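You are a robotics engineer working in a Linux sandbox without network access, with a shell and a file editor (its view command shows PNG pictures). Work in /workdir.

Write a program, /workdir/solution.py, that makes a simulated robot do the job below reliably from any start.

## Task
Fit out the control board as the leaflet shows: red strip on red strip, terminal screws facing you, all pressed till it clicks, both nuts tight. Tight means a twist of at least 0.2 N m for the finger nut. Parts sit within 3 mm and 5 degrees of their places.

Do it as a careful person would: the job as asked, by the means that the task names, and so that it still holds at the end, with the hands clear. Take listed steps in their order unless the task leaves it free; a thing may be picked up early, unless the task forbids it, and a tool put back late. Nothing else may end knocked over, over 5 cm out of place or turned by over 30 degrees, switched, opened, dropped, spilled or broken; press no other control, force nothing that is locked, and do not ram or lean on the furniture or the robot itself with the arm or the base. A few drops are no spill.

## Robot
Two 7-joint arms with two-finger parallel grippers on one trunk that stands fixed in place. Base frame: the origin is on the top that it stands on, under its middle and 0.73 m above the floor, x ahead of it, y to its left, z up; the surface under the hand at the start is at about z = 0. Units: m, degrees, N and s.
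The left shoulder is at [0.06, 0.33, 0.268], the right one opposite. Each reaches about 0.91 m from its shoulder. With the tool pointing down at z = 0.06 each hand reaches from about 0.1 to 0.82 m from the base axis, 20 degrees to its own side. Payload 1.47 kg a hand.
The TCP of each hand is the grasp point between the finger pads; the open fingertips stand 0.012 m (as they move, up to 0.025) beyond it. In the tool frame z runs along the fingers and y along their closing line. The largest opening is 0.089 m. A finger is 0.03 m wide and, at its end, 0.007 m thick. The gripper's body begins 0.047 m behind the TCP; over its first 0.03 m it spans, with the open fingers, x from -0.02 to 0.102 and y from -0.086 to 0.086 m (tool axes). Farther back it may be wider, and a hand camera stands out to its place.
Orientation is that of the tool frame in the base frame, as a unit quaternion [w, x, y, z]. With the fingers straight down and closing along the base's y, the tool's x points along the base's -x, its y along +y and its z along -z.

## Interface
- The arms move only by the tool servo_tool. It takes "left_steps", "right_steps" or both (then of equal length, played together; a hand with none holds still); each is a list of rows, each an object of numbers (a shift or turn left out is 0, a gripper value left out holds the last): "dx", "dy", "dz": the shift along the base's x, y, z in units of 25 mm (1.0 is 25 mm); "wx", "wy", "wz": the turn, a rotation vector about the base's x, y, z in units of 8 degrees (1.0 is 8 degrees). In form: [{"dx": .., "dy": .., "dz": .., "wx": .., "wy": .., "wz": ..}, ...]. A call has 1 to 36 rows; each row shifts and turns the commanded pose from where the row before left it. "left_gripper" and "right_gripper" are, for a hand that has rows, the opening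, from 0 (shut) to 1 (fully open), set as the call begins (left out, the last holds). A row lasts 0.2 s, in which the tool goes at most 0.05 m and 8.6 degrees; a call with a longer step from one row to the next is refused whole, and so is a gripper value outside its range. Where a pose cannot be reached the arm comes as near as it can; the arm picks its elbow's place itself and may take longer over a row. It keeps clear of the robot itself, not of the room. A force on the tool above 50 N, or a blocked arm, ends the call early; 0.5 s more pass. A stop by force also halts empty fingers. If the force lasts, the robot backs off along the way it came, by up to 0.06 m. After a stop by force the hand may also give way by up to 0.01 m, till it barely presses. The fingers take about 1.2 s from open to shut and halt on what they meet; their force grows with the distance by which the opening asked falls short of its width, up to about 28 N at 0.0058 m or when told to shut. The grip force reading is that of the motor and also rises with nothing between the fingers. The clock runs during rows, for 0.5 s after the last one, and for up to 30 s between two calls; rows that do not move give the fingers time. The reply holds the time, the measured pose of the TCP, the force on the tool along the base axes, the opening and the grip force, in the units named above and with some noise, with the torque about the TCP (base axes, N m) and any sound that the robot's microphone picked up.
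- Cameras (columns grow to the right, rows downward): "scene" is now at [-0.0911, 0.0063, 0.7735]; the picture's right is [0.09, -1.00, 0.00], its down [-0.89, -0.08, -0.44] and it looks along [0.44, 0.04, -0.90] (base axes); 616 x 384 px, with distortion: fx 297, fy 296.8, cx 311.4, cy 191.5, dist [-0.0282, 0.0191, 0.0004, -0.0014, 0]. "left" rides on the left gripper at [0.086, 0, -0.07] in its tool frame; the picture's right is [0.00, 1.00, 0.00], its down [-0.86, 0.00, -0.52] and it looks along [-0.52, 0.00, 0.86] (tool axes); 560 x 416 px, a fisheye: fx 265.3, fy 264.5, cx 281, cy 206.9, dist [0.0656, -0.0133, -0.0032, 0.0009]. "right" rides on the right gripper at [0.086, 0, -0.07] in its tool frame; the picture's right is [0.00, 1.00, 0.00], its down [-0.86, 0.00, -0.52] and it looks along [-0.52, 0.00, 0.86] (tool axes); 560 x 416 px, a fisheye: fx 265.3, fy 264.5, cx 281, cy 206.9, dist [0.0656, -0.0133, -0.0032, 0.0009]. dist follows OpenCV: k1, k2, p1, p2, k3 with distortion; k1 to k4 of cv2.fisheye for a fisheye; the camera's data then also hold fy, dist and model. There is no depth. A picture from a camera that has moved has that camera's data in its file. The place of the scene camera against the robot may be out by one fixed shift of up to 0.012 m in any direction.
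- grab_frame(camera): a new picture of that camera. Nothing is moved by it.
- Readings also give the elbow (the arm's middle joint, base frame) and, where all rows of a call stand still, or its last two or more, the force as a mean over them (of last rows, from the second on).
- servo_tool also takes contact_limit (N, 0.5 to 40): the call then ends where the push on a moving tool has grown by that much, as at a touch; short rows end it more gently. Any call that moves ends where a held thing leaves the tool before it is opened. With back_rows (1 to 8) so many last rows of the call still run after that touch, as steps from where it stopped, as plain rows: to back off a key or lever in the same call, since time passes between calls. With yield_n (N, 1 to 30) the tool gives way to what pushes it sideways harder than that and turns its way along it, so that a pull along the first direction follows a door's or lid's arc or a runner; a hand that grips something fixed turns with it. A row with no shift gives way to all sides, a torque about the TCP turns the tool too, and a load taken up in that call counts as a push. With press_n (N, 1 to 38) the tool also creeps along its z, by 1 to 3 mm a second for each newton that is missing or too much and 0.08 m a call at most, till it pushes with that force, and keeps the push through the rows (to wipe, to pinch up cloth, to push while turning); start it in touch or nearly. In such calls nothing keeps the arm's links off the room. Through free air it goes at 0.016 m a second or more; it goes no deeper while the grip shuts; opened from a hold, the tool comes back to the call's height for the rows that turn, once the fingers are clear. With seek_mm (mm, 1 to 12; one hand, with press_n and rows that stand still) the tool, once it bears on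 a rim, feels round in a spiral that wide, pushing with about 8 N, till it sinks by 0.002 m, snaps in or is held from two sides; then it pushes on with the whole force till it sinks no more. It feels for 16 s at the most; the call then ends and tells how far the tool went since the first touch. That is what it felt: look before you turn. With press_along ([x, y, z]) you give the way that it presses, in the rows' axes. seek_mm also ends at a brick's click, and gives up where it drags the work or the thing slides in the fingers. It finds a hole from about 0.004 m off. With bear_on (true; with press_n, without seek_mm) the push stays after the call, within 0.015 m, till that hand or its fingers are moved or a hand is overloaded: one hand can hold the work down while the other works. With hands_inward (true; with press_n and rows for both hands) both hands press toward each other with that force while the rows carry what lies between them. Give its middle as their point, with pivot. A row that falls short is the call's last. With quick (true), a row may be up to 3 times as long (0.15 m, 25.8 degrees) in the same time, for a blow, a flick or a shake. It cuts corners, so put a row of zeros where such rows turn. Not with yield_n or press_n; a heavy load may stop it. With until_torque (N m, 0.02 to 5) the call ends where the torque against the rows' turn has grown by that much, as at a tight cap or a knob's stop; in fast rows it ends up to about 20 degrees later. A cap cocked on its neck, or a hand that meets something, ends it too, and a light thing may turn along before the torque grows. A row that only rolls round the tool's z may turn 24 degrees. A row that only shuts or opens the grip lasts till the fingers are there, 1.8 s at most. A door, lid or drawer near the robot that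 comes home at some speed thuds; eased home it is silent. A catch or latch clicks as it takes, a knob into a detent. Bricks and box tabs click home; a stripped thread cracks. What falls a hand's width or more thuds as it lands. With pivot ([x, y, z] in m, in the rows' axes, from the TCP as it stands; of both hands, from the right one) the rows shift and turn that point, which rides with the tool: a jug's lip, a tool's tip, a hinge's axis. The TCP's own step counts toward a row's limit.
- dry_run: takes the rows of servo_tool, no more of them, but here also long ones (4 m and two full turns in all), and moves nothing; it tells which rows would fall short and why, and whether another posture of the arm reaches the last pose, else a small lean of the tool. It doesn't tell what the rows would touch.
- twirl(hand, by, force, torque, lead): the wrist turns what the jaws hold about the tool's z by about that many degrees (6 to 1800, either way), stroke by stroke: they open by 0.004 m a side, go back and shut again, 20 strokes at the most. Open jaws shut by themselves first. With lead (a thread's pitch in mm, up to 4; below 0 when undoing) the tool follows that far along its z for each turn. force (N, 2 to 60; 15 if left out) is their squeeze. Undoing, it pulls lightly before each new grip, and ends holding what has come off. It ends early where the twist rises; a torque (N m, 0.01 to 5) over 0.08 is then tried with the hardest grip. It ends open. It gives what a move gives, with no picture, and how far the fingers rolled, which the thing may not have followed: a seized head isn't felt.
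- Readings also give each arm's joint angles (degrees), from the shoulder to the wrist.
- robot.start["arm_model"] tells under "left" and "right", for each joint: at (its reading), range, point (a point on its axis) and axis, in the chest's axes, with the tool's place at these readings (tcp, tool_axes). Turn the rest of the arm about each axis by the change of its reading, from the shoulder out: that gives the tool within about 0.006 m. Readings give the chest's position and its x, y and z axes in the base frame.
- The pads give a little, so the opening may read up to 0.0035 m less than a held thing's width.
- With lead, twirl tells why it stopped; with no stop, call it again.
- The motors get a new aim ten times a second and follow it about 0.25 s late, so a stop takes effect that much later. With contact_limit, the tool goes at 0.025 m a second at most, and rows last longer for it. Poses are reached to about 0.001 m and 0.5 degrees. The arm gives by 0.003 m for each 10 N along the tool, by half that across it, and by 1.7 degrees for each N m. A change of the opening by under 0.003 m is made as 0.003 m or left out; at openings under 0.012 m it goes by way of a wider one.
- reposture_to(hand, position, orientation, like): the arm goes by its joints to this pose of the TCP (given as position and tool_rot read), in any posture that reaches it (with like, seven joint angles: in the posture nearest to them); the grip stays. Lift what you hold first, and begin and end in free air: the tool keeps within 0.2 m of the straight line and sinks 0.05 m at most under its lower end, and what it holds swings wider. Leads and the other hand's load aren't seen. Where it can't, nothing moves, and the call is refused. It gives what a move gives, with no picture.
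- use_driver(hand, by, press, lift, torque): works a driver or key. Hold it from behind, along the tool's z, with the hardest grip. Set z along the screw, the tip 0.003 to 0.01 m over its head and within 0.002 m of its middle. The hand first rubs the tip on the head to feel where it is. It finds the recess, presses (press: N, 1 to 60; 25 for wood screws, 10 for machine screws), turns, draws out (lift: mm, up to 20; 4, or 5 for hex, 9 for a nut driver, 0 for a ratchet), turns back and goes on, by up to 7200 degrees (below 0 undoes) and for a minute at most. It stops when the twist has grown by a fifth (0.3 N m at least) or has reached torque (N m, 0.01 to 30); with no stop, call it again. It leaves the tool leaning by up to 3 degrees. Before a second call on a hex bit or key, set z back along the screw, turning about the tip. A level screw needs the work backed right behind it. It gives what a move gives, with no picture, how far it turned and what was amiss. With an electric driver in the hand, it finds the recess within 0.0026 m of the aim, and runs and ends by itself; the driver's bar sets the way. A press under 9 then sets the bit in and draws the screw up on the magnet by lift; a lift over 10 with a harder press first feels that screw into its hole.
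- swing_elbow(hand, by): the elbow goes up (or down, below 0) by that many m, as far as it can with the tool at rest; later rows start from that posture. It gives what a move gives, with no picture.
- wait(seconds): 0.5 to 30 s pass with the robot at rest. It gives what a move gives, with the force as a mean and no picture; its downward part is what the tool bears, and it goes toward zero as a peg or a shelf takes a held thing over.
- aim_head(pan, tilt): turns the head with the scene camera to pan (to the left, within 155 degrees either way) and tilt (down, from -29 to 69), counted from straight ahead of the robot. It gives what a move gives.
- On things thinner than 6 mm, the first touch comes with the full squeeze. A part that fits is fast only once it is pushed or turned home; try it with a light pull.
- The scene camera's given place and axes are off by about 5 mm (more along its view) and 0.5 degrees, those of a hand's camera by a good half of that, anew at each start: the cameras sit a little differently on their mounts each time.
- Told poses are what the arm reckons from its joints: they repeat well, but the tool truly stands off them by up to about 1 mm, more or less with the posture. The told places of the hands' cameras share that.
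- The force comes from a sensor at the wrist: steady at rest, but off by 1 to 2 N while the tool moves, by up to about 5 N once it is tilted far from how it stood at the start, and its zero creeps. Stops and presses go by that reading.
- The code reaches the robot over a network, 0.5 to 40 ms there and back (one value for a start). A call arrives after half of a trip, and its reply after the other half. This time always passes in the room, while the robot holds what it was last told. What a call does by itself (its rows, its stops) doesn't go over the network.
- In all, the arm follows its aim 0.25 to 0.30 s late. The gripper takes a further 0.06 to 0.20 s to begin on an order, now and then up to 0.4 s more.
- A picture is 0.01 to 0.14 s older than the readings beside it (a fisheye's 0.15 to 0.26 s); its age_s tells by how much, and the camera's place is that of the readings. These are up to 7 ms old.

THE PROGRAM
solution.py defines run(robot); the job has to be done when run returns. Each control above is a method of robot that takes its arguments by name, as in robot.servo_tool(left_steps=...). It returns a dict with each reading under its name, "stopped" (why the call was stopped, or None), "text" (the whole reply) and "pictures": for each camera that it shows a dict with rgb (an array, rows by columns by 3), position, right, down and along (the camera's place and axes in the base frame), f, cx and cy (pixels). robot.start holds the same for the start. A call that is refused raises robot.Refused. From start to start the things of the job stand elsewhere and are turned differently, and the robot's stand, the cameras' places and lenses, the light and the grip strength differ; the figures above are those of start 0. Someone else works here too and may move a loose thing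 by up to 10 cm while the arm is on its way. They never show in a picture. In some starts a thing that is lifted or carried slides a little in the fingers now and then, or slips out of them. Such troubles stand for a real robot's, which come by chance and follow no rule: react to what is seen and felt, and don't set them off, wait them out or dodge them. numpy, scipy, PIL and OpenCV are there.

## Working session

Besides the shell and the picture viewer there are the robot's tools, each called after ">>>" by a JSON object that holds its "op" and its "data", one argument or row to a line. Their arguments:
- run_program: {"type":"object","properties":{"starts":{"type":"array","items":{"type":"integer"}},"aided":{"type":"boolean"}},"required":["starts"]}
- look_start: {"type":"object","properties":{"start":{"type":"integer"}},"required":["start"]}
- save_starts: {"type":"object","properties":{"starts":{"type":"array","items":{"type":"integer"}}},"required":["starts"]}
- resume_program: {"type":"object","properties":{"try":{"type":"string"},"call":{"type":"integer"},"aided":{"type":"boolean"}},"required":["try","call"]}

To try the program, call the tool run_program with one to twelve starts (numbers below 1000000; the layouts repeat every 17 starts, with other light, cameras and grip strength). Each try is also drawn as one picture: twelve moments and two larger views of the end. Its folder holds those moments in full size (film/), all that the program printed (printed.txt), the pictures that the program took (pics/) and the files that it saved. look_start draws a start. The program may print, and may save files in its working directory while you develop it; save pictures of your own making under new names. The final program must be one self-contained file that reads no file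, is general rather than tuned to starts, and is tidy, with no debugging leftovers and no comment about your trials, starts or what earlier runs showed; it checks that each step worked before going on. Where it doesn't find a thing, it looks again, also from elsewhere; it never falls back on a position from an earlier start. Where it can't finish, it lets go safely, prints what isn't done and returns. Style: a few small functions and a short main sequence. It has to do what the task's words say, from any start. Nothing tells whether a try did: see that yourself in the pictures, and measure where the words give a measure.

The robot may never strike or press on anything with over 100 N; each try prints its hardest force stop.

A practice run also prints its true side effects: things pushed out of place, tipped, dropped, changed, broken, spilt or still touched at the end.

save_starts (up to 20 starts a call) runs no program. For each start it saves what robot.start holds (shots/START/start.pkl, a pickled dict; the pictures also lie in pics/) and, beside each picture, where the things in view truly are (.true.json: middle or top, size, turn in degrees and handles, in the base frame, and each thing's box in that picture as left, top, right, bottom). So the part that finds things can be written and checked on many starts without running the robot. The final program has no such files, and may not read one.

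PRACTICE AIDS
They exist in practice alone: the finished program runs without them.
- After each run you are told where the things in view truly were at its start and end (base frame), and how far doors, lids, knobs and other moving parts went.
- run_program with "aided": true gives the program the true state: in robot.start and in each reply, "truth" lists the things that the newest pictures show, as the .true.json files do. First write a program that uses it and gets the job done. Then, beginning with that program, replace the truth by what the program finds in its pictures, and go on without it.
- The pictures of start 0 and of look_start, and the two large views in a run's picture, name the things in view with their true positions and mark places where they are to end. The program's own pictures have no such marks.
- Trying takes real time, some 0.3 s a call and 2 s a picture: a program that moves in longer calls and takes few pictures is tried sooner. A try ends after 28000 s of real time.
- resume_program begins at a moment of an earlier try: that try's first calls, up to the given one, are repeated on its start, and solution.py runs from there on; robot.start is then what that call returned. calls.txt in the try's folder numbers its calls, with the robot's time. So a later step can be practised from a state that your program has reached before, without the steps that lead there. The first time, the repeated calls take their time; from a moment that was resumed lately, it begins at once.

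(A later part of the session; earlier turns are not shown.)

```bash
cd /workdir/dev; cat src/a_geom.py src/b_models.py src/c_view.py
```

```text
import collections
import contextlib
import functools
import itertools
import math
import re
from dataclasses import dataclass

import cv2
import numpy as np
from scipy.spatial.transform import Rotation

MM = 0.001
X, Y, Z = np.eye(3)
inv, norm = np.linalg.inv, np.linalg.norm


# ---------------------------------------------------------------- poses (4 x 4 matrices)

def pose(axes=np.eye(3), place=(0, 0, 0)):
    matrix = np.eye(4)
    matrix[:3, :3], matrix[:3, 3] = axes, place
    return matrix


def shift(x=0.0, y=0.0, z=0.0):
    return pose(place=(x, y, z))


def turn(axis, degrees):
    return pose(cv2.Rodrigues(math.radians(degrees) * axis)[0])


def nudge(six):
    """Pose from a shift (mm) and a rotation vector (degrees)."""
    return pose(cv2.Rodrigues(np.radians(six[3:]).astype(float))[0], np.asarray(six[:3]) * MM)


def offset(start, end):
    """Shift (mm) and rotation vector (degrees) from one pose to another, in the first one's axes."""
    step = inv(start) @ end
    return np.r_[step[:3, 3] / MM, np.degrees(Rotation.from_matrix(step[:3, :3]).as_rotvec())]


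def is_near(one, other, tolerance):
    """Whether two poses differ by less than so many millimetres and degrees."""
    return norm(offset(one, other).reshape(2, 3), axis=1).max() < tolerance


def carry(matrix, points):
    return np.asarray(points) @ matrix[:3, :3].T + matrix[:3, 3]


def about(point, motion):
    """The same motion, with its turn made round a point."""
    return shift(*point) @ motion @ shift(*-np.asarray(point))


def unit(vector):
    return vector / norm(vector, axis=-1, keepdims=True)


def distance_to(points, start, end):
    """The least distance of some points from a line segment."""
    share = np.clip((points - start) @ (end - start) / norm(end - start) ** 2, 0, 1)
    return norm(points - start - share[:, None] * (end - start), axis=1).min()


def crossing(starts, points):
    """Where the lines from some starts through some points come nearest to each other."""
    across = [np.eye(3) * 1.002 - np.outer(line, line) for line in unit(np.subtract(points, starts))]
    return np.linalg.solve(sum(across), sum(map(np.dot, across, points)))


def is_apart(point, others, distance):
    """Whether a point, seen from above, lies farther than some distance from all others."""
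    return all(norm((point - other)[:2]) > distance for other in others)


def bearing(vector):
    return math.degrees(math.atan2(vector[1], vector[0]))


def wrap(degrees):
    return (degrees + 180) % 360 - 180


def pointing_down(place, camera_side, pitch=0):
    """Tool pose with the fingers down and the camera toward a bearing; a pitch raises the camera."""
    return shift(*place) @ turn(Z, camera_side + 180) @ turn(Y, 180 + pitch)


# ---------------------------------------------------------------- solid models (sizes in mm)

@dataclass
class Solid:
    """A convex body: its corners, and its faces as rows of outward normal and minus distance."""
    material: str
    corners: np.ndarray
    planes: np.ndarray

    def moved(self, matrix):
        return Solid(self.material, carry(matrix, self.corners), self.planes @ inv(matrix))

    def points(self, spacing):
        """A grid of points over the faces of the solid's bounding box."""
        axes = [np.linspace(low, high, 2 + int((high - low) / spacing))
                for low, high in zip(self.corners.min(0), self.corners.max(0))]
        grid = np.stack(np.meshgrid(*axes), -1).reshape(-1, 3)
        return grid[((grid == grid.min(0)) | (grid == grid.max(0))).any(1)]


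def prism(material, outline, low, high):
    outline = np.asarray(outline, float) * MM
    normals = unit(np.cross(np.c_[np.roll(outline, -1, 0) - outline, 0 * outline[:, 0]], Z))
    sides = np.c_[normals, -(normals[:, :2] * outline).sum(1)]
    corners = np.array([[x, y, z * MM] for z in (low, high) for x, y in outline])
    return Solid(material, corners, np.vstack([sides, [0, 0, 1, -high * MM], [0, 0, -1, low * MM]]))


def box(material, length, width, low, high, x=0, y=0):
    outline = np.array([[-1, -1], [1, -1], [1, 1], [-1, 1]]) * [length / 2, width / 2]
    return prism(material, outline + [x, y], low, high)


def rod(material, diameter, low, high, x=0, y=0, sides=16):
    angles = np.arange(sides) * 2 * np.pi / sides
    return prism(material, np.c_[np.cos(angles), np.sin(angles)] * diameter / 2 + [x, y], low, high)


def walls(material, length, width, wall, low, high, x=0, y=0):
    """The four walls round a rectangular pocket, by their outer size."""
    return ([box(material, length, wall, low, high, x, y + side * (width - wall) / 2) for side in (-1, 1)]
            + [box(material, wall, width, low, high, x + side * (length - wall) / 2, y) for side in (-1, 1)])


class Shape:
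    """Solids in one frame, and the width of the band that sets them off from their surroundings.
    Faces of one material that look the same way share a tint."""

    def __init__(self, solids, rim=3):
        self.solids, self.rim = solids, rim * MM
        self.corners = np.vstack([solid.corners for solid in solids])
        self.middle = (self.corners.min(0) + self.corners.max(0)) / 2
        self.radius = norm(self.corners - self.middle, axis=1).max()
        index = {}
        self.tints = [np.array([index.setdefault((solid.material, *np.round(plane[:3] * 0.9)), len(index))
                                for plane in solid.planes]) for solid in solids]
        self.materials = [key[0] for key in index]


# ---------------------------------------------------------------- the kit
# A part's frame lies in the middle of its foot, with the axes that it has when fitted. The board's
# frame lies under its middle, x away from the robot and y to the left.

PCB_TOP, SOCKET_TOP, RAIL_TOP, STUD_TOP = 10.4, 18.4, 14.4, 52.6
DRIVER_SOCKETS = [(34, y) for y in (70, 42, 14, -14, -42, -70)]
RADIO_SOCKET = (-6, -42)
FUSE_SOCKETS = [(-36, y) for y in (72, 46, 20)]
TERMINAL_SOCKETS = [(-40, y) for y in (-14, -42, -70)]
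STUDS = [(34, 96), (34, -96)]


def board_shape():
    def header(x, y, row):
        return (walls('red', 21.8, 4.4, 1.25, PCB_TOP, SOCKET_TOP, x, y + row)
                + walls('black', 21.8, 4.4, 1.25, PCB_TOP, SOCKET_TOP, x, y - row)
                + [box('black', 21.8, 2 * row - 4.4, PCB_TOP, SOCKET_TOP, x, y)])

    solids = [box('purple', 138, 211.5, 0, 6.8), box('pcb', 127, 178, 6.8, PCB_TOP),
              box('metal', 12, 14, PCB_TOP, 15.9, -2.2, 79), box('black', 16, 16, PCB_TOP, 11.9, -3.4, 24.2),
              box('black', 7, 9, PCB_TOP, 11.9, -3.9, 51.3), *header(*RADIO_SOCKET, 8.89)]
    for side, stud in zip((1, -1), STUDS):
        solids += [box('purple', 132, 17, 6.8, RAIL_TOP, 0, side * 97.5), box('purple', 2.5, 178, 6.8, 12.5, side * 64.7),
                   rod('metal', 5.4, RAIL_TOP, STUD_TOP, *stud, sides=8)]
    for (x, y), label in zip(DRIVER_SOCKETS, ['blue'] * 4 + ['gold'] * 2):
        solids += [*header(x, y, 6.35), rod('white', 6.7, 16.3, 16.6, 53.9, y, sides=8),
                   box(label, 6.5, 16, PCB_TOP, PCB_TOP + 0.1, 17.3, y)]
    for (x, y), label in zip(FUSE_SOCKETS, ('red', 'blue', 'yellow')):
        solids += [*walls('black', 21, 7.6, 2.2, PCB_TOP, 18.9, x, y),
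                   box(label, 8.6, 18.2, PCB_TOP, PCB_TOP + 0.1, -53.9, y)]
    for x, y in TERMINAL_SOCKETS:
        solids += walls('green', 11, 18, 1.6, PCB_TOP, SOCKET_TOP, x, y)
    return Shape(solids)


def tray_shape():
    """The grey plate with empty pockets that lies beside the board."""
    return Shape([box('grey', 89, 145, 0, 4)] + [wall for y in (-50, 0, 50) for wall in (
        walls('grey', 21, 7.6, 2.2, 4, 12, -25, y) + walls('grey', 11, 18, 1.6, 4, 12, 28, y))])


def module_solids(row, material):
    solids = [box(material, 20.2, 2 * row - 2.4, 8.2, 10.3)]
    for side, strip in ((1, 'red'), (-1, 'black')):
        solids += [box(strip, 20.2, 2.4, 6.1, 10.3, 0, side * row)]
        solids += [box('pin', 0.7, 0.7, 0, 10.6, 2.54 * x, side * row) for x in np.arange(-3.5, 4)]
    return solids


def driver_shape(colour):
    fins = [box(colour, 1.25, 10.1, 12.4, 23, 2.57 * x) for x in np.arange(-2.5, 3)]
    return Shape(module_solids(6.35, 'black') + [box(colour, 14.1, 10.1, 10.3, 12.4)] + fins)


def radio_shape():
    return Shape(module_solids(8.89, 'blue') + [box('metal', 13.3, 12.9, 10.3, 13.6, -2.2)])


def fuse_shape(colour):
    return Shape([box(colour, 18.3, 4, 6.5, 17), box(colour, 19, 5.1, 17, 18.9)]
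                 + [box('metal', 5, 0.7, 0, 6.5, x) for x in (-4.6, 4.6)])


def terminal_shape():
    screws = [rod('metal', 4.6, 0, 6.3, -15.3, y, sides=8).moved(turn(Y, 90) @ turn(X, 180)) for y in (-3.9, 3.9)]
    holes = [box('black', 4.4, 4.4, 20.6, 20.7, -0.4, y) for y in (-3.9, 3.9)]
    return Shape([box('green', 12.3, 15, 7.9, 20.6), box('green', 6.7, 14.1, 0, 7.9)] + screws + holes)


def pillar_shape():
    return Shape([rod('orange', 14, 0, 26), rod('hole', 6.9, -0.05, 26.05)])


def nut_shape():
    return Shape([rod('black', 25.7, 5, 13.2), rod('black', 14, 0, 5), rod('hole', 6.4, -0.05, 13.25)])


def bridge_shape():
    corner = np.array([[22, 100.7], [20.4, 104.4], [16.7, 106]])
    outline = np.vstack([corner, corner[::-1] * [-1, 1], -corner, corner[::-1] * [1, -1]])
    fans = [solid for y in (-41, 0, 41) for solid in (
        rod('black', 35, -0.05, 3.8, 0, y), box('black', 40.2, 40.2, 3.8, 13.1, 0, y), rod('white', 12.3, 13.1, 13.5, 0, y))]
    holes = [rod('hole', 7.3, -0.05, 3.9, 0, y) for _, y in STUDS]
    return Shape([prism('grey', outline, 0, 3.8), *fans, *holes], rim=10)


@dataclass(eq=False)
class Kind:
    name: str
    shape: Shape
    colour: str   # the material by which it is spotted
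    rests: list   # the turns from upright in which it lies still, the commonest first
    twins: list   # the turns round its z that leave it as it was
    holds: list   # how it may be held to be fitted: the axis along which the fingers close, the fingertips' height

    def resting(self, rest, yaw=0):
        """Its pose when it lies on z = 0 with its middle over the origin."""
        turned = turn(Z, yaw) @ rest
        return shift(*-carry(turned, self.shape.middle)[:2], -carry(turned, self.shape.corners)[:, 2].min()) @ turned

    def points(self):
        return np.vstack([solid.points(max(MM, self.shape.radius / 35)) for solid in self.shape.solids])

    def grips(self):
        """Its poses in the tool frame, with the widths there, in which it can be fitted."""
        grips = []
        for (axis, height), side in itertools.product(self.holds, (1, -1)):
            held = self.points[self.points[:, 2] > height * MM] @ axis
            place = axis * (held.max() + held.min()) / 2 + Z * (height * MM + fingertip(np.ptp(held)))
            grips.append((inv(pose(np.c_[side * np.cross(Z, axis), side * axis, -Z], place)), np.ptp(held)))
        return grips


UPRIGHT, OVERTURNED, HALF_TURN = pose(), turn(X, 180), turn(Z, 180)
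ROUND = [turn(Z, angle) for angle in range(0, 360, 30)]
BOARD, TRAY = board_shape(), tray_shape()
BLUE_DRIVER, GOLD_DRIVER = (
    Kind(f'{colour} driver', driver_shape(colour), colour,
         [turn(X, 102), turn(X, -102), UPRIGHT, OVERTURNED, turn(Y, 103), turn(Y, -103)], [UPRIGHT], [(Y, 13)])
    for colour in ('blue', 'gold'))
RADIO = Kind('radio module', radio_shape(), 'blue',
             [UPRIGHT, OVERTURNED, turn(X, 80), turn(X, -80), turn(Y, 80), turn(Y, -80)], [UPRIGHT],
             [(X, 7), (Y, 7), (X, 11), (Y, 11)])
FUSES = [Kind(f'{amps} A fuse', fuse_shape(colour), colour, [turn(X, 88), turn(Y, 88), OVERTURNED],
              [UPRIGHT, HALF_TURN], [(Y, 13)]) for amps, colour in ((10, 'red'), (15, 'blue'), (20, 'yellow'))]
TERMINAL = Kind('terminal block', terminal_shape(), 'green',
                [turn(Y, -90), turn(Y, 90), turn(X, 90), turn(X, -90), UPRIGHT, OVERTURNED], [UPRIGHT],
                [(X, 14), (Y, 14)])
PILLAR = Kind('pillar', pillar_shape(), 'orange', [UPRIGHT, turn(X, 90)], ROUND, [(X, 14)])
BRIDGE = Kind('fan bridge', bridge_shape(), 'grey', [UPRIGHT, OVERTURNED], [UPRIGHT, HALF_TURN], [(X, 5.5)])
NUT = Kind('finger nut', nut_shape(), 'black', [UPRIGHT, OVERTURNED, turn(X, 90), turn(X, 40)], ROUND,
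           [(X, 4), (X, 9.5)])
KINDS = [BLUE_DRIVER, GOLD_DRIVER, RADIO, *FUSES, TERMINAL, PILLAR, BRIDGE, NUT]


@dataclass(eq=False)
class Part:
    kind: Kind
    pose: np.ndarray
    score: float = 0.0  # how much of the pictures (mm2) it explains
    match: float = 0.0  # how well (0 to 1) it and its surroundings look

    def lies_like(self, other):
        return self.kind is other.kind and any(norm(offset(self.pose @ twin, other.pose)[3:]) < 35
                                               for twin in self.kind.twins)

    @property
    def middle(self):
        return carry(self.pose, self.kind.shape.middle)

    @property
    def item(self):
        return self.kind.shape, self.pose


# ---------------------------------------------------------------- the gripper (tool frame)

FULL_OPENING = 0.0888
CAMERA_MOUNT = shift(0.086, 0, -0.07) @ turn(Y, -31.15) @ turn(Z, 90)
PALM = [box('white', 50, 130, -70, -47), box('white', 76, 130, -140, -70), box('black', 65, 50, -110, -47, 72),
        box('black', 40, 50, -130, -72, -50), rod('white', 88, -300, -140, sides=8)]


def fingertip(opening):
    """How far the fingertips stand beyond the TCP; they swing forward as they shut."""
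    return math.sqrt(0.055 ** 2 - (opening / 2 - 0.00894) ** 2) - 0.03004


@functools.lru_cache(maxsize=64)
def finger_shape(opening):
    end, gap = fingertip(opening) / MM, opening / MM / 2
    return Shape([box('black', width, outer - inner, end - back, end - front, 0, side * (gap + (inner + outer) / 2))
                  for side in (-1, 1) for width, inner, outer, front, back in (
                      (30, 0, 6.6, 0, 36), (15, 2, 12.6, 11, 42), (24, 4, 21, 37, 60), (22, 15, 45, 48, 65))])


@functools.lru_cache(maxsize=64)
def finger_points(opening):
    return np.vstack([solid.points(2.5 * MM) for solid in finger_shape(opening).solids])


def hands_clash(one, one_opening, other, other_opening):
    """Whether two grippers at these poses would touch."""
    for (tool, opening), (facing, width) in itertools.permutations([(one, one_opening), (other, other_opening)]):
        fingers, palm = (carry(inv(tool) @ facing, points) for points in (finger_points(width), PALM_POINTS))
        for solids, points, margin in ((finger_shape(opening).solids, fingers, 0.3 * MM),
                                       (PALM, np.vstack([fingers, palm]), 6 * MM)):
            if any(((points @ solid.planes[:, :3].T + solid.planes[:, 3]).max(1) < margin).any() for solid in solids):
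                return True
    return False


FINGER_SWEEP = np.vstack([finger_points(opening)[::3] for opening in (0, 0.03, 0.06, FULL_OPENING)])
PALM_POINTS = np.vstack([solid.points(15 * MM) for solid in PALM[:-1]]
                        + [np.linspace(*np.split(PALM[-1].corners, 2), 9).reshape(-1, 3)])
ROBOT_BASE = Shape([rod('grey', 104, 0, 112), box('black', 136, 60, 0, 112)]
                   + [box('black', 130, 44, 0, 280 + 175 * step, -40 - 22 * step) for step in range(4)]
                   + [rod('white', diameter, 0, height, x, y) for y in (-330, 330)
                      for diameter, height, x in ((154, 60, 68), (94, 360, 60))])


# ---------------------------------------------------------------- colours

WOOD = np.array([190.0, 150.0, 105.0])
PALETTE = {  # in a picture balanced on the wood: colour, least and most light, gloss, spread of the hue
    'wood': (WOOD, 0.3, 1.3, 0.25, 0.036),
    'blue': ((35, 80, 180), 0.15, 1.25, 0.6, 0.075),
    'gold': ((200, 135, 20), 0.2, 1.6, 0.25, 0.07),
    'yellow': ((235, 195, 25), 0.3, 1.3, 0.4, 0.06),
    'orange': ((215, 100, 20), 0.25, 1.25, 0.4, 0.06),
    'red': ((200, 35, 30), 0.12, 1.3, 0.7, 0.07),
    'green': ((62, 165, 78), 0.12, 1.3, 0.4, 0.085),
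    'pcb': ((30, 80, 48), 0.3, 1.3, 0.9, 0.07),
    'purple': ((100, 65, 160), 0.25, 1.3, 0.6, 0.07),
    'black': ((45, 43, 41), 0.05, 1.9, 0, 0.07),
    'hole': ((24, 12, 8), 0.05, 2.5, 0, 0.2),
    'pin': ((170, 135, 55), 0.2, 1.8, 0.2, 0.09),
    'grey': ((188, 177, 162), 0.45, 1.2, 0, 0.04),
    'white': ((225, 215, 200), 0.65, 1.25, 0, 0.05),
    'metal': ((160, 153, 143), 0.3, 1.7, 0, 0.06),
}
GLARE = {'pcb': ('grey', 'white')}


@functools.lru_cache(maxsize=None)
def colour_table(material):
    """For every colour, in steps of four, how unlike the material it is (0 to 1)."""
    colour, least, most, gloss, spread = PALETTE[material]

    def features(rgb):
        level = rgb.max(0) + 25
        return np.float32([(rgb[0] - rgb[1]) / level / spread, (rgb[1] - rgb[2]) / level / spread / 1.2,
                           np.log(level) / 0.2])

    colours = features(np.indices((64, 64, 64)).reshape(3, -1) * 4.0 + 2)
    apart = np.full(64 ** 3, np.inf, np.float32)
    for light, sheen in itertools.product(np.linspace(least ** 0.5, most ** 0.5, 8) ** 2, np.linspace(0, 1, 6)):
        pale = sheen * gloss * min(light, 1.1)
        shade = np.minimum(light * (np.array(colour) * (1 - pale) + max(*colour, 200) * pale), 255)
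        apart = np.minimum(apart, ((colours - features(shade[:, None])) ** 2).sum(0) + 2 * sheen ** 2)
    return apart / (apart + 6)


def balance(rgb):
    """Channel gains that give the wood in a picture its usual colour."""
    pixels = rgb[::3, ::3].reshape(-1, 3).astype(float) + 1
    tone = np.log(pixels[:, :2] / pixels[:, 1:])
    usual = np.log(WOOD[:2] / WOOD[1:])
    for spread in (0.2, 0.12, 0.08):
        wooden = (norm(tone - usual, axis=1) < spread) & (pixels[:, 0] > 70)
        if wooden.sum() < 200:
            return np.ones(3)
        usual = np.median(tone[wooden], 0)
    return WOOD / np.median(pixels[wooden], 0)


# ---------------------------------------------------------------- pictures and model fitting

PALM_ROW, LENS_CIRCLE, LENS_BLUR, EDGE_NOISE = 358, 290, 0.75, 12.0


class View:
    """A picture with its camera (x to the right, y down, z ahead) and the hand that carries it."""

    def __init__(self, picture, camera, tool=None, opening=0.0):
        self.rgb = (picture['rgb'] * balance(picture['rgb'])).astype(np.float32)
        self.camera, self.tool, self.opening = camera, tool, opening
        self.focal = np.array([picture['f'], picture['fy']])
        self.centre = np.array([picture['cx'], picture['cy']])
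        self.fisheye, self.dist = picture['model'] == 'fisheye', picture['dist']
        self.framed, fingers = np.zeros((2, *self.rgb.shape[:2]), np.uint8)
        self.framed[2:PALM_ROW if self.fisheye else -2, 2:-2] = 1
        if self.fisheye:
            self.framed &= norm(np.dstack(np.indices(fingers.shape)[::-1]) - self.centre, axis=-1) < LENS_CIRCLE
            for solid in finger_shape(round(opening, 4)).solids:
                outline = self.pixels(carry(tool, solid.points(10 * MM)))
                cv2.fillConvexPoly(fingers, cv2.convexHull(np.int32(outline + 0.5)), 1)
        self.clear = self.framed & ~grow(fingers, 7 if self.fisheye else 0)

    def pixels(self, points):
        x, y, z = np.moveaxis(carry(inv(self.camera), points), -1, 0)
        aside = np.hypot(x, y) + 1e-9
        ray = np.arctan2(aside, z) if self.fisheye else np.minimum(aside / np.maximum(z, 1e-6), 1.5)
        bent = ray * np.polyval([*self.dist[:4 if self.fisheye else 2][::-1], 1], ray * ray)
        return np.stack([x, y], -1) * (bent / aside)[..., None] * self.focal + self.centre

    def sample(self, points, past_fingers=True):
        """The colours at a grid of points, and where the picture holds them."""
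        pixels = self.pixels(points).astype(np.float32)
        held = cv2.remap(self.clear if past_fingers else self.framed, pixels, None, cv2.INTER_NEAREST)
        return cv2.remap(self.rgb, pixels, None, cv2.INTER_CUBIC), held > 0


class Patch:
    """An undistorted square cut from a view round a point, seen square on to an axis or to the line of sight."""

    def __init__(self, view, point, radius, axis=None, pitch=0.0, past_fingers=True):
        self.view, self.point = view, np.asarray(point, float)
        sight = self.point - view.camera[:3, 3]
        ahead = unit(sight) if axis is None else axis * np.sign(axis @ sight)
        right = unit(np.cross(np.cross(ahead, view.camera[:3, 0]), ahead))
        self.camera = pose(np.c_[right, np.cross(ahead, right), ahead], view.camera[:3, 3])
        self.size = int(2 * radius / max(pitch, norm(sight) / view.focal[0]))
        self.pitch = 2 * radius / self.size
        self.rgb, self.usable = view.sample(self.points(), past_fingers)
        self.shades = np.clip(self.rgb / 4, 0, 63).astype(np.int32) @ np.int32([64 * 64, 64, 1])

    def ticks(self, fine=1):
        """The slopes of the rays through the columns and through the rows."""
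        steps = ((np.arange(self.size * fine) + 0.5) / fine - self.size / 2) * self.pitch
        x, y, z = carry(inv(self.camera), self.point)
        return np.float32((x + steps) / z), np.float32((y + steps) / z)

    def points(self):
        rays = np.dstack([*np.meshgrid(*self.ticks()), np.ones((self.size, self.size))])
        return carry(self.camera, rays * carry(inv(self.camera), self.point)[2])

    def unlike(self, material):
        return colour_table(material)[self.shades]

    def unexplained(self, items):
        """How unlike each pixel is to the (shape, pose) pairs on the bare table, or to the lamps' glare on them."""
        return np.min([self.unlike(look) + 0.25 * (look != name)
                       + ~grow(cover > 0, 2) * np.float32(0.2 if name == 'wood' else 1)
                       for name, cover in self.materials(items).items() for look in (name, *GLARE.get(name, ()))], 0)

    def materials(self, items, fine=1):
        """For each material that (shape, pose) pairs would show, the share of each pixel that it covers."""
        names = np.array(['wood'] + [name for shape, _ in items for name in shape.materials])
        tints = self.render(items, fine)[0]
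        return {name: cv2.resize(np.float32(names == name)[tints], (self.size,) * 2, interpolation=cv2.INTER_AREA)
                for name in set(names)}

    def render(self, items, fine=1):
        """The tint (0 for none) and the inverse depth that (shape, pose) pairs give each pixel."""
        columns, rows = self.ticks(fine)
        tints, nearness = np.zeros((len(rows),) * 2, np.int32), np.zeros((len(rows),) * 2, np.float32)
        first = 1
        for shape, placed in items:
            ahead = inv(self.camera) @ placed
            back = inv(ahead)
            for solid, tint in zip(shape.solids, shape.tints):
                corners = carry(ahead, solid.corners)
                flat = corners[:, :2] / np.maximum(corners[:, 2:], 1e-4)
                (x0, y0), (x1, y1) = flat.min(0), flat.max(0)
                (left, right), (top, bottom) = columns.searchsorted((x0, x1)), rows.searchsorted((y0, y1))
                if left == right or top == bottom:
                    continue
                planes = solid.planes @ back
                front = planes[:, 3] > 0
                a, b, c = (planes[:, :3] / -(planes[:, 3:] + 1e-12)).T.astype(np.float32)[..., None, None]
                meet = (a * columns[left:right] + c) + b * rows[top:bottom, None]
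                entries, window = meet[front], np.s_[top:bottom, left:right]
                entry = entries.min(0, initial=1e6)
                seen = (entry >= meet[~front].max(0)) & (entry > nearness[window]) & front.any()
                if seen.any():
                    nearness[window][seen] = entry[seen]
                    tints[window][seen] = first + tint[front][entries[:, seen].argmin(0)]
            first += len(shape.materials)
        return tints, nearness


def blur(image, sigma):
    return cv2.GaussianBlur(image, (0, 0), sigma).reshape(image.shape)


def grow(mask, pixels):
    return cv2.dilate(mask.astype(np.uint8), np.ones((2 * pixels + 1,) * 2, np.uint8)) > 0


def compare(patch, scenes, sigma):
    """Least-squares terms for the edges of the first scene, and how much of the patch's edges it explains.
    Each further scene is one step of a variable."""
    fine, size = (1 if sigma > 2 else 2 if patch.size > 130 else 3), patch.size

    def band(image, extra):
        soft = blur(image.astype(np.float32) * patch.usable[..., None], math.hypot(sigma, extra))
        return (soft - blur(soft, 2 + 2 * sigma)).reshape(size * size, -1)

    tints = [patch.render(scene, fine)[0] for scene in scenes]
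    used, index = np.unique(tints[0], return_inverse=True)
    cell = np.arange(size * fine) // fine
    cover = np.bincount(((cell[:, None] * size + cell) * len(used) + index).ravel(), minlength=size * size * len(used))
    basis, seen = band(cover.reshape(size, size, -1) / fine ** 2, LENS_BLUR), band(patch.rgb, 0)
    clear = np.float32(~grow(~patch.usable, 2)).ravel()
    weight = clear
    for _ in range(2):
        solve = np.linalg.solve(basis.T @ (basis * weight[:, None]) + 0.01 * np.eye(len(used)), basis.T * weight)
        colours = solve @ seen
        error = seen - basis @ colours
        misfit = (error ** 2).sum(1) / EDGE_NOISE ** 2
        weight = clear / (1 + misfit)
    palette = np.tile(np.median(colours, 0), (max(t.max() for t in tints) + 1, 1)).astype(np.float32)
    palette[used] = colours
    drawn = [band(cv2.resize(palette[t], (size, size), interpolation=cv2.INTER_AREA), LENS_BLUR) for t in tints]
    slopes = np.array([image - drawn[0] for image in drawn[1:]]).reshape(-1, size * size, 3)
    slopes = (slopes - basis @ (solve @ slopes)).reshape(-1, size * size * 3)
    weighted = slopes * np.repeat(weight, 3) / (EDGE_NOISE * 4 * sigma) ** 2
    gain = (clear * (np.log1p((seen ** 2).sum(1) / EDGE_NOISE ** 2) - np.log1p(misfit))).sum()
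    return weighted @ slopes.T, weighted @ error.ravel(), gain


def fit(patches, scene, steps, leeway, sigmas):
    """Variables, starting from zero, at which scene(variables, view) matches the edges in the patches."""
    steps, values = np.asarray(steps, float), np.zeros(len(steps))
    for sigma in sigmas:
        for _ in range(5):
            steps = -steps
            moves = np.diag(steps * sigma)
            terms = [compare(patch, [scene(values + move, patch.view) for move in (0 * steps, *moves)], sigma)
                     for patch in patches]
            curvature, slope, _ = (sum(term) for term in zip(*terms))
            prior = moves / leeway
            update = 1.3 * np.linalg.solve(curvature + prior @ prior, slope - prior @ (values / leeway))
            values = values + moves @ update
            if np.abs(update).max() < 0.4:
                break
    return values


def refine(patches, items, pivot, leeway, sigmas=(2.1, 1.2, 0.7), fixed=()):
    """The motion that brings (shape, pose) pairs onto their edges; leeway (mm, degrees) is in the pivot's frame."""
    free = np.flatnonzero(leeway)
    step = min(patch.pitch for patch in patches) / MM * 0.7
    steps = np.repeat([step, math.degrees(step * MM / min(items[0][0].radius, patches[0].size * step * MM))], 3)

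    def motion(values):
        return pivot @ nudge(np.bincount(free, values, 6)) @ inv(pivot)

    def scene(values, _):
        return [(shape, motion(values) @ placed) for shape, placed in items] + list(fixed)

    return motion(fit(patches, scene, steps[free], np.array(leeway, float)[free], sigmas))


Sighting = collections.namedtuple('Sighting', 'score match pose')


def best(sightings):
    return max(sightings, key=lambda sighting: sighting.score, default=Sighting(0, 0, pose()))


def search(patch, shape, poses, background=(), slide=0.0):
    """Slides each pose over the patch by colour, and gives a sighting for each: the score is the area (mm2) that
    the shape explains better than the background, the match how well it and its surroundings look."""
    plain, room = patch.unexplained(background), patch.size // 4
    costs = {name: patch.unlike(name) for name in set(shape.materials)}
    merits = {name: plain - cost for name, cost in costs.items()}
    costs['rim'] = 2 * np.maximum(plain - 0.4, 0)
    merits['rim'] = -costs['rim'] / 2
    costs, merits = ({name: np.pad(np.float32(image * patch.usable), room) for name, image in images.items()}
                     for images in (costs, merits))
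    usable = np.pad(patch.usable, room)
    for placed in poses:
        covers = patch.materials([(shape, placed)], 2)
        body = covers.pop('wood') < 1
        if not body.any():
            yield Sighting(0, 0, placed)
            continue
        covers['rim'] = np.float32(grow(body, 1 + round(shape.rim / patch.pitch)) & ~grow(body, 1))
        left, top, width, height = cv2.boundingRect(np.uint8(covers['rim'] + body))
        covers = {name: cover[top:top + height, left:left + width] for name, cover in covers.items() if cover.any()}
        scores = sum(cv2.matchTemplate(merits[name], cover, cv2.TM_CCORR) for name, cover in covers.items())
        moves = (np.indices(scores.shape)[::-1].transpose(1, 2, 0) - [left + room, top + room]) * patch.pitch
        row, column = np.unravel_index(np.argmax(scores - 1e9 * (norm(moves, axis=-1) > slide + 1e-6)), scores.shape)
        window = np.s_[row:row + height, column:column + width]
        area = sum((cover * usable[window]).sum() for name, cover in covers.items() if name != 'rim')
        wrong = sum((cover * costs[name][window]).sum() for name, cover in covers.items())
        yield Sighting(scores[row, column] * (patch.pitch / MM) ** 2, (area - wrong) / (area + 1),
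                       shift(*patch.camera[:3, :2] @ moves[row, column]) @ placed)
```

```bash
cd /workdir/dev; cat src/d_arm.py
```

```text
# ---------------------------------------------------------------- what stands on the table

class Trouble(Exception):
    """A step didn't work out; the message says how."""


class Terrain:
    """Height maps of the known and of the strange things, and a map of where loose things lie, in cells of 1 mm."""
    CORNER, CELLS = np.array([-0.15, -0.85]), (1000, 1700)
    LOOSE_HEIGHT, TALLEST, SLOPE = 0.028, 0.29, 3.2

    def __init__(self):
        self.strange = np.zeros(self.CELLS, np.float32)
        self.loose = np.zeros(self.CELLS, bool)
        self.robot = self.layer([(ROBOT_BASE, pose())])
        self.set_known([])

    def cells(self, points):
        return tuple(np.clip(np.rint((points[..., axis] - self.CORNER[axis]) / MM).astype(int), 0, size - 1)
                     for axis, size in enumerate(self.CELLS))

    def beyond(self, x):
        return np.indices(self.CELLS, np.int16)[0] > (x - self.CORNER[0]) / MM

    def layer(self, items):
        """The height map of (shape, pose) pairs."""
        heights = np.zeros(self.CELLS, np.float32)
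        solids = (carry(placed, solid.corners) for shape, placed in items for solid in shape.solids)
        for corners in sorted(solids, key=lambda corners: corners[:, 2].max()):
            outline = cv2.convexHull(np.int32(self.cells(corners)[::-1]).T.copy())
            cv2.fillConvexPoly(heights, outline, float(corners[:, 2].max()))
        return heights

    def set_known(self, items):
        self.ground = self.layer(items)
        self.known = np.maximum(self.robot, self.ground)
        self.update()

    def set_strange(self, covered, wall=1.0):
        """Takes what covers these cells to rise as steeply as a standing leaflet; a wall stands beyond some x."""
        rows = np.arange(self.CELLS[0], dtype=np.float32)[:, None]
        behind = cv2.dilate(rows - np.maximum.accumulate(rows * ~covered), np.ones((1, 25), np.uint8)) * MM
        self.strange = np.minimum(behind * self.SLOPE + 0.015, self.TALLEST) * covered + self.beyond(wall)
        self.update()

    def update(self):
        self.heights = np.maximum(self.known, self.strange)
        self.grown = {margin: cv2.dilate(self.heights, cv2.getStructuringElement(cv2.MORPH_ELLIPSE, (2 * margin + 1,) * 2))
                      for margin in (2, 9)}

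    def clearance(self, points, margin=9):
        """The least height of the points over what stands within a margin (2 or 9 mm) of them."""
        return (points[..., 2] - self.grown[margin][self.cells(points)]).min(-1)

    def room(self):
        """For each cell, how far the bare table reaches round it."""
        return cv2.distanceTransform(np.uint8(~self.loose & (self.heights == 0)), cv2.DIST_L2, 3) * MM

    def may_bear(self, point):
        """Whether a loose part could lie at a point."""
        return self.robot[self.cells(point)] < 0.1 and self.strange[self.cells(point)] < 0.04

    def crowding(self, points):
        """How many of the points may be inside loose things."""
        return np.count_nonzero(self.loose[self.cells(points)] & (points[:, 2] < self.LOOSE_HEIGHT))


# ---------------------------------------------------------------- the arms

LINKS = [(0, 0, 0), (0, 0, 0.293), (0.0525, 0, 0), (-0.0775, 0, 0.3425), (0, 0, 0), (-0.076, 0, 0), (0, 0, 0.247)]
EASY_LOW, EASY_HIGH = np.array([-130, -75, -1, 50, -110, 15, -168]), np.array([130, 85, 1, 176, 110, 135, 168])


class Link:
    """The robot's controls, with the latest readings."""

    def __init__(self, robot):
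        self.robot, self.readings = robot, robot.start
        self.clicked = False  # set when the microphone picks up a click, unset by the pop of a part that comes loose

    def call(self, control, **arguments):
        try:
            self.readings = getattr(self.robot, control)(**arguments)
        except self.robot.Refused as refusal:
            raise Trouble(f'{control} was refused: {refusal}') from refusal
        heard = ' '.join(re.findall('^heard.*', self.readings['text'], re.MULTILINE))
        self.clicked = (self.clicked or 'snap' in heard or 'click' in heard) and 'pop' not in heard
        return self.readings

    def picture(self, camera):
        picture = self.robot.grab_frame(camera=camera)['pictures'][camera]
        axes = Rotation.from_matrix(np.c_[picture['right'], picture['down'], picture['along']]).as_matrix()
        return picture, pose(axes, picture['position'])


class Arm:
    def __init__(self, link, side, terrain):
        self.link, self.side, self.terrain = link, side, terrain
        self.sign = 1 if side == 'right' else -1
        self.shoulder = np.array([0.06, -0.33 * self.sign, 0.268])
        self.home = pointing_down((0.27, -0.58 * self.sign, 0.33), -50 * self.sign)
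        self.parked = self.posture(self.home)
        self.eye = CAMERA_MOUNT  # the camera's pose in the tool frame
        self.aim = self.tool  # the pose last commanded
        self.other, self.busy = None, False
        self.load = None  # the kind of part in the fingers and its pose in the tool frame
        self.lying = None  # a pose in which that part can be put down

    def reading(self, name):
        return np.array(self.link.readings[f'{self.side}_{name}'], float)

    @property
    def tool(self):
        return pose(Rotation.from_quat(np.roll(self.reading('tool_rot'), -1)).as_matrix(), self.reading('position'))

    @property
    def joints(self):
        return self.reading('joint angles')

    @property
    def opening(self):
        return float(self.reading('opening'))

    @property
    def fingers(self):
        return finger_shape(round(self.opening, 4)), self.tool

    @property
    def held(self):
        kind, grip = self.load
        return Part(kind, self.tool @ grip)

    def check_load(self):
        if self.opening < 2 * MM:
            raise Trouble(f'the {self.load[0].name} has left the {self.side} hand')

    def look(self):
        picture, camera = self.link.picture(self.side)
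        tool = pose((camera @ inv(CAMERA_MOUNT))[:3, :3], self.reading('position'))
        return View(picture, tool @ self.eye, tool, self.opening)

    # --- kinematics

    def chain(self, joints):
        """The tool's pose and the places of the joints."""
        frame, places = shift(*self.shoulder), []
        for number, (angle, link) in enumerate(zip(joints, LINKS)):
            frame = frame @ turn(Y if number % 2 else Z * self.sign, angle) @ shift(*link)
            places.append(frame[:3, 3])
        return frame @ HALF_TURN, places

    def posture(self, tool):
        """The elbow-up joint angles for a tool pose, or None where they would be awkward."""
        along = tool[:3, 2]
        wrist = tool[:3, 3] - 0.247 * along - self.shoulder
        upper, lower = math.hypot(0.293, 0.0525), math.hypot(0.3425, 0.0775)
        forearm = unit(wrist)
        for _ in range(30):
            aside = unit(forearm - along * (forearm @ along))
            target = wrist - 0.076 * aside
            span = min(max(norm(target), 0.1), upper + lower - 0.005)
            swing = math.atan2(target[1], target[0])
            lift = (math.acos(target[2] / norm(target)) - math.atan2(0.0525, 0.293)
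                    - math.acos((upper ** 2 + span ** 2 - lower ** 2) / (2 * upper * span)))
            bend = (math.pi + math.atan2(0.0525, 0.293) + math.atan2(0.0775, 0.3425)
                    - math.acos((upper ** 2 + lower ** 2 - span ** 2) / (2 * upper * lower)))
            before, slope = forearm, lift + bend
            forearm = np.array([math.sin(slope) * math.cos(swing), math.sin(slope) * math.sin(swing), math.cos(slope)])
            if norm(forearm - before) < 1e-3:
                break
        hinge, wrist_hinge = np.array([-math.sin(swing), math.cos(swing), 0]), np.cross(forearm, along)
        roll = math.atan2(np.cross(hinge, wrist_hinge) @ forearm, hinge @ wrist_hinge)
        spin = math.atan2(np.cross(aside, tool[:3, 0]) @ along, aside @ tool[:3, 0])
        joints = np.degrees([swing * self.sign, lift, 0, bend, roll * self.sign,
                             math.acos(np.clip(forearm @ along, -1, 1)), spin * self.sign])
        reached = norm(forearm - before) < 1e-3 and span == norm(target)
        return joints if reached and (joints >= EASY_LOW).all() and (joints <= EASY_HIGH).all() else None

    def strain(self, tool):
        """How awkward it is to hold the palm and the links at a pose; infinite where that can't be done."""
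        joints = self.posture(tool)
        if (joints is None or self.terrain.clearance(self.bulk(joints)) < 0.004
                or self.gap_to(joints, self.other.parked) < 0.005 or self.room(joints) < -0.012):
            return math.inf
        return self.awkwardness(joints)

    def awkwardness(self, joints):
        """Grows toward the joints' limits, across the robot's front and near the arms' bases."""
        return ((((2 * joints - EASY_LOW - EASY_HIGH) / (EASY_HIGH - EASY_LOW)) ** 4).sum() * 1.3
                + max(joints[0] - 55, 0) / 15 + 600 * max(0.012 - self.room(joints), 0))

    def effort(self, joints):
        """How awkward a posture is, and how far from the present one."""
        return self.awkwardness(joints) + min(np.abs(joints - self.joints).max() / 60, 1)

    def room(self, joints, opening=0.02):
        """How much more than the room that it needs the hand has beside the arms' bases and shoulders."""
        points = carry(self.chain(joints)[0], np.vstack([PALM_POINTS, finger_points(round(opening, 3))[::7]]))
        spare = []
        for arm, swing, needs in ((self, joints[0], (0.075, 0.08)), (self.other, self.other.parked[0], (0.082, 0.095))):
            hinge, top = turn(Z, swing * arm.sign)[:3, 1] * 0.05, arm.shoulder
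            spare += [distance_to(points, top * (1, 1, 0) + 0.012 * X, top) - needs[0],
                      distance_to(points, top - hinge, top + hinge) - needs[1]]
        return min(spare)

    def balls(self, joints):
        """Balls (x, y, z, radius) that enclose the links and the hand."""
        tool, places = self.chain(joints)
        line = [self.shoulder * [1, 1, 0.3], self.shoulder, places[2], places[3], places[5], carry(tool, -0.12 * Z)]
        links = np.vstack([np.linspace(a, b, 4, endpoint=False) for a, b in zip(line, line[1:])])
        hand = carry(tool, [(0, -0.035, -0.09), (0, 0.035, -0.09), (0.075, 0, -0.08), (0, -0.03, -0.035),
                            (0, 0.03, -0.035), (0, 0, 0.012)])
        return np.vstack([np.c_[links, np.repeat([0.06, 0.075, 0.065, 0.055, 0.05], 4)],
                          np.c_[hand, [0.05, 0.05, 0.04, 0.03, 0.03, 0.03]]])

    def bulk(self, joints):
        """Points on the palm, the wrist and the forearm."""
        balls = self.balls(joints)[10:20]
        balls = balls[norm((balls[:, :3] - self.shoulder)[:, :2], axis=1) > 0.14]
        shell = unit(np.array([step for step in itertools.product((-1, 0, 1), (-1, 0, 1), (-1, 0)) if any(step)], float))
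        return np.vstack([carry(self.chain(joints)[0], PALM_POINTS),
                          (balls[:, None, :3] + balls[:, None, 3:] * shell).reshape(-1, 3)])

    def gap_to(self, joints, other_joints):
        mine, theirs = self.balls(joints), self.other.balls(other_joints)
        return (norm(mine[:, None, :3] - theirs[:, :3], axis=-1) - mine[:, 3:] - theirs[:, 3]).min()

    def can_pass(self, joints):
        """Whether the arm, with its load and at any opening, stays well clear of the table's things in this posture."""
        tool = self.chain(joints)[0]
        points = carry(tool, FINGER_SWEEP)
        if self.load:
            kind, grip = self.load
            points = np.vstack([points, carry(tool @ grip, kind.points[::7])])
        bulk = self.bulk(joints)
        return (min(points[:, 2].min(), bulk[:, 2].min()) > Terrain.LOOSE_HEIGHT + 0.005
                and self.terrain.clearance(points) > 0.008 and self.terrain.clearance(bulk) > 0.004)

    # --- motion

    def servo(self, rows, opening=None, **options):
        if opening is not None:
            options[f'{self.side}_gripper'] = float(np.clip(opening / FULL_OPENING, 0, 1))
        return self.link.call('servo_tool', **{f'{self.side}_steps': rows}, **options)

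    def move(self, goal, step, settle=0, **options):
        """Plays a straight line from the commanded pose, which the tool follows only to within a millimetre."""
        move = goal[:3, 3] - self.aim[:3, 3]
        spin = self.aim[:3, :3] @ offset(self.aim, goal)[3:]
        count = min(math.ceil(max(norm(move) / step, norm(spin) / 7, 1)), 32)
        row = dict(zip(('dx', 'dy', 'dz', 'wx', 'wy', 'wz'), np.r_[move / 0.025, spin / 8] / count))
        stopped = self.servo([row] * count + [{}] * settle, **options)['stopped']
        self.aim = goal if not stopped and is_near(self.tool, goal, 1.8) else self.tool
        return stopped

    def glide(self, goal, settle=2, step=0.03, **options):
        """A straight move through free air."""
        stopped = self.move(goal, step, settle, **options)
        if not stopped and not is_near(self.tool, goal, 1.8):
            stopped = self.move(goal, step, settle)
        if stopped or not is_near(self.tool, goal, 5):
            raise Trouble(f'the {self.side} hand fell short: {stopped or "out of reach"}')

    def feel_to(self, goal, limit=4.0, step=0.004):
        """A slow straight move that ends at a touch; tells how far (m) it stayed short."""
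        self.move(goal, step, 1, contact_limit=limit)
        return norm(self.tool[:3, 3] - goal[:3, 3])

    def press(self, force, rows=6):
        """Pushes along the fingers and gives way to the sides."""
        self.servo([{}] * rows, press_n=force, yield_n=1)
        self.aim = self.tool

    def twirl(self, **options):
        reply = self.link.call('twirl', hand=self.side, **options)
        self.aim = self.tool
        return reply

    def set_opening(self, opening):
        self.servo([{}], opening)

    def spread(self, opening):
        """Sets the opening in free air, higher up if the fingers could meet something where they are."""
        lack = 0.006 - self.terrain.clearance(carry(self.tool, FINGER_SWEEP))
        if lack > 0:
            self.glide(shift(z=min(lack, 0.06)) @ self.aim, settle=0)
        self.set_opening(opening)

    def route(self, start, joints, goal, margin, ceiling):
        """The lowest clear way: straight up, across by the joints, straight down. Gives the two corners."""
        def between(one, other):
            return np.linspace(one, other, 2 + int(np.abs(other - one).max() / 4))

        def gaps(posture):
            return np.array([self.gap_to(posture, self.other.joints), 3 * self.room(posture, self.opening)])

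        end = self.posture(goal)
        if end is None or gaps(end)[0] < 0:
            return None
        least_gaps = np.minimum(np.minimum(gaps(joints), gaps(end)) - 3 * MM, margin)
        levels = min(start[2, 3], goal[2, 3]) + np.array([0, 0.015, 0.03, 0.05, 0.08, 0.12, 0.18, 0.25, 0.32])
        for level in np.unique(np.minimum(levels, ceiling)):
            up, over = (shift(z=max(level - corner[2, 3], 0)) @ corner for corner in (start, goal))
            first, last = joints if level <= start[2, 3] else self.posture(up), self.posture(over)
            if first is not None and last is not None and all(map(self.can_pass, between(first, last))) and all(
                    (gaps(passing) > least_gaps).all()
                    for leg in ((joints, first), (first, last), (last, end)) for passing in between(*leg)):
                return up, over
        return None

    def stops(self, goal, ceiling):
        """Poses at which a journey may be broken: beside its straight way, or else high in front of the shoulder."""
        if ceiling == math.inf:
            return [pointing_down(self.shoulder + (0.27, aside * self.sign, 0.06), 0) for aside in (0, 0.15, -0.15)]
        passing = [self.chain(self.joints + share * (self.posture(goal) - self.joints))[0] for share in (0.5, 0.2, 0.8)]
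        stops = [shift(x, y, ceiling - tool[2, 3]) @ tool
                 for x, y in ((0, 0), (-0.06, 0), (0, 0.08), (0, -0.08), (0.06, 0), (-0.12, 0)) for tool in passing]
        return [stop for stop in stops if self.posture(stop) is not None and self.can_pass(self.posture(stop))]

    def routes(self, goal):
        """Ways to a pose, the direct one if there is one, else over a stop. A load is kept as low as it can be."""
        if self.posture(goal) is None:
            return None
        low = [(0.03, max(self.tool[2, 3], goal[2, 3]) + rise) for rise in (0.035, 0.085) if self.load]
        for limits in (*low, (0.04, math.inf), (0, math.inf)):
            direct = self.route(self.tool, self.joints, goal, *limits)
            if direct:
                return [(*direct, goal)]
            for stop in self.stops(goal, limits[1]):
                there = self.route(self.tool, self.joints, stop, *limits)
                onward = there and self.route(stop, self.posture(stop), goal, *limits)
                if onward:
                    return [(*there, stop), (*onward, goal)]
        return None

    def travel(self, goal, settle=2):
        """Goes to a pose in free air, round whatever is in the way; the other hand makes room if it may."""
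        ways = self.routes(goal)
        if not self.other.busy and (not ways or self.gap_to(self.posture(goal), self.other.joints) < 0.06):
            with self.keeping_still(), contextlib.suppress(Trouble):
                self.other.park()
            ways = self.routes(goal)
        if not ways:
            raise Trouble(f'the {self.side} hand finds no clear way')
        for up, over, end in ways:
            if up[2, 3] > self.tool[2, 3] + MM:
                self.glide(up, settle=0)
            if np.abs(self.posture(over) - self.joints).max() > 12:
                self.swing_to(over, self.posture(over))
            elif over[2, 3] > end[2, 3] + MM:
                self.glide(over, settle=0)
            if end is not goal and over[2, 3] > end[2, 3] + MM:
                self.glide(end, settle=0)
        if settle or not is_near(self.tool, goal, 2):
            self.glide(goal, settle)

    def swing_to(self, goal, joints):
        """Goes by the joints, in legs that keep near a straight line; in short straight lines where that is refused."""
        path = np.linspace(self.joints, joints, 2 + int(np.abs(joints - self.joints).max() / 8))
        poses = np.array([self.chain(posture)[0] for posture in path])
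        places, middle = poses[:, :3, 3], len(path) // 2
        if (norm(places - np.linspace(*places[[0, -1]], len(path)), axis=1).max() > 0.18
                or places[:, 2].min() < places[[0, -1], 2].min() - 0.04):
            self.swing_to(poses[middle], path[middle])
            return self.swing_to(goal, joints)
        try:
            stopped = self.link.call('reposture_to', hand=self.side, position=goal[:3, 3].tolist(), like=joints.tolist(),
                                     orientation=np.roll(Rotation.from_matrix(goal[:3, :3]).as_quat(), 1).tolist())['stopped']
        except Trouble:
            for stop in (*poses[1:-1], goal):
                if self.move(stop, 0.03) or not is_near(self.tool, stop, 5):
                    self.break_free()
                    raise
        else:
            self.aim = self.tool if stopped else goal
            if stopped:
                raise Trouble(f'the {self.side} hand was stopped: {stopped}')

    def break_free(self):
        """Feels its way a little toward the free air over the middle of the table, and off the arms' bases."""
        place = self.aim[:3, 3]
        away = min(((place - arm.shoulder) * (1, 1, 0) for arm in (self, self.other)), key=norm)
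        way = unit((0.3, 0, 0.3) - place) + (norm(away) < 0.2) * (unit(away) + 0.5 * Z)
        self.feel_to(shift(*0.07 * unit(way)) @ self.aim, step=0.005)

    def park(self):
        if not is_near(self.tool, self.home, 10):
            self.travel(self.home, settle=0)

    @contextlib.contextmanager
    def keeping_still(self):
        """Keeps the other hand from sending this one out of its way."""
        before, self.busy = self.busy, True
        try:
            yield
        finally:
            self.busy = before

    @contextlib.contextmanager
    def retreating(self, refuge, opening):
        """Takes the hand back to a pose in free air should a step at close quarters go wrong."""
        try:
            yield
        except Trouble:
            if not self.load:
                self.set_opening(max(opening, self.opening + 0.004))
            self.move(refuge, 0.004, 2)
            raise
```

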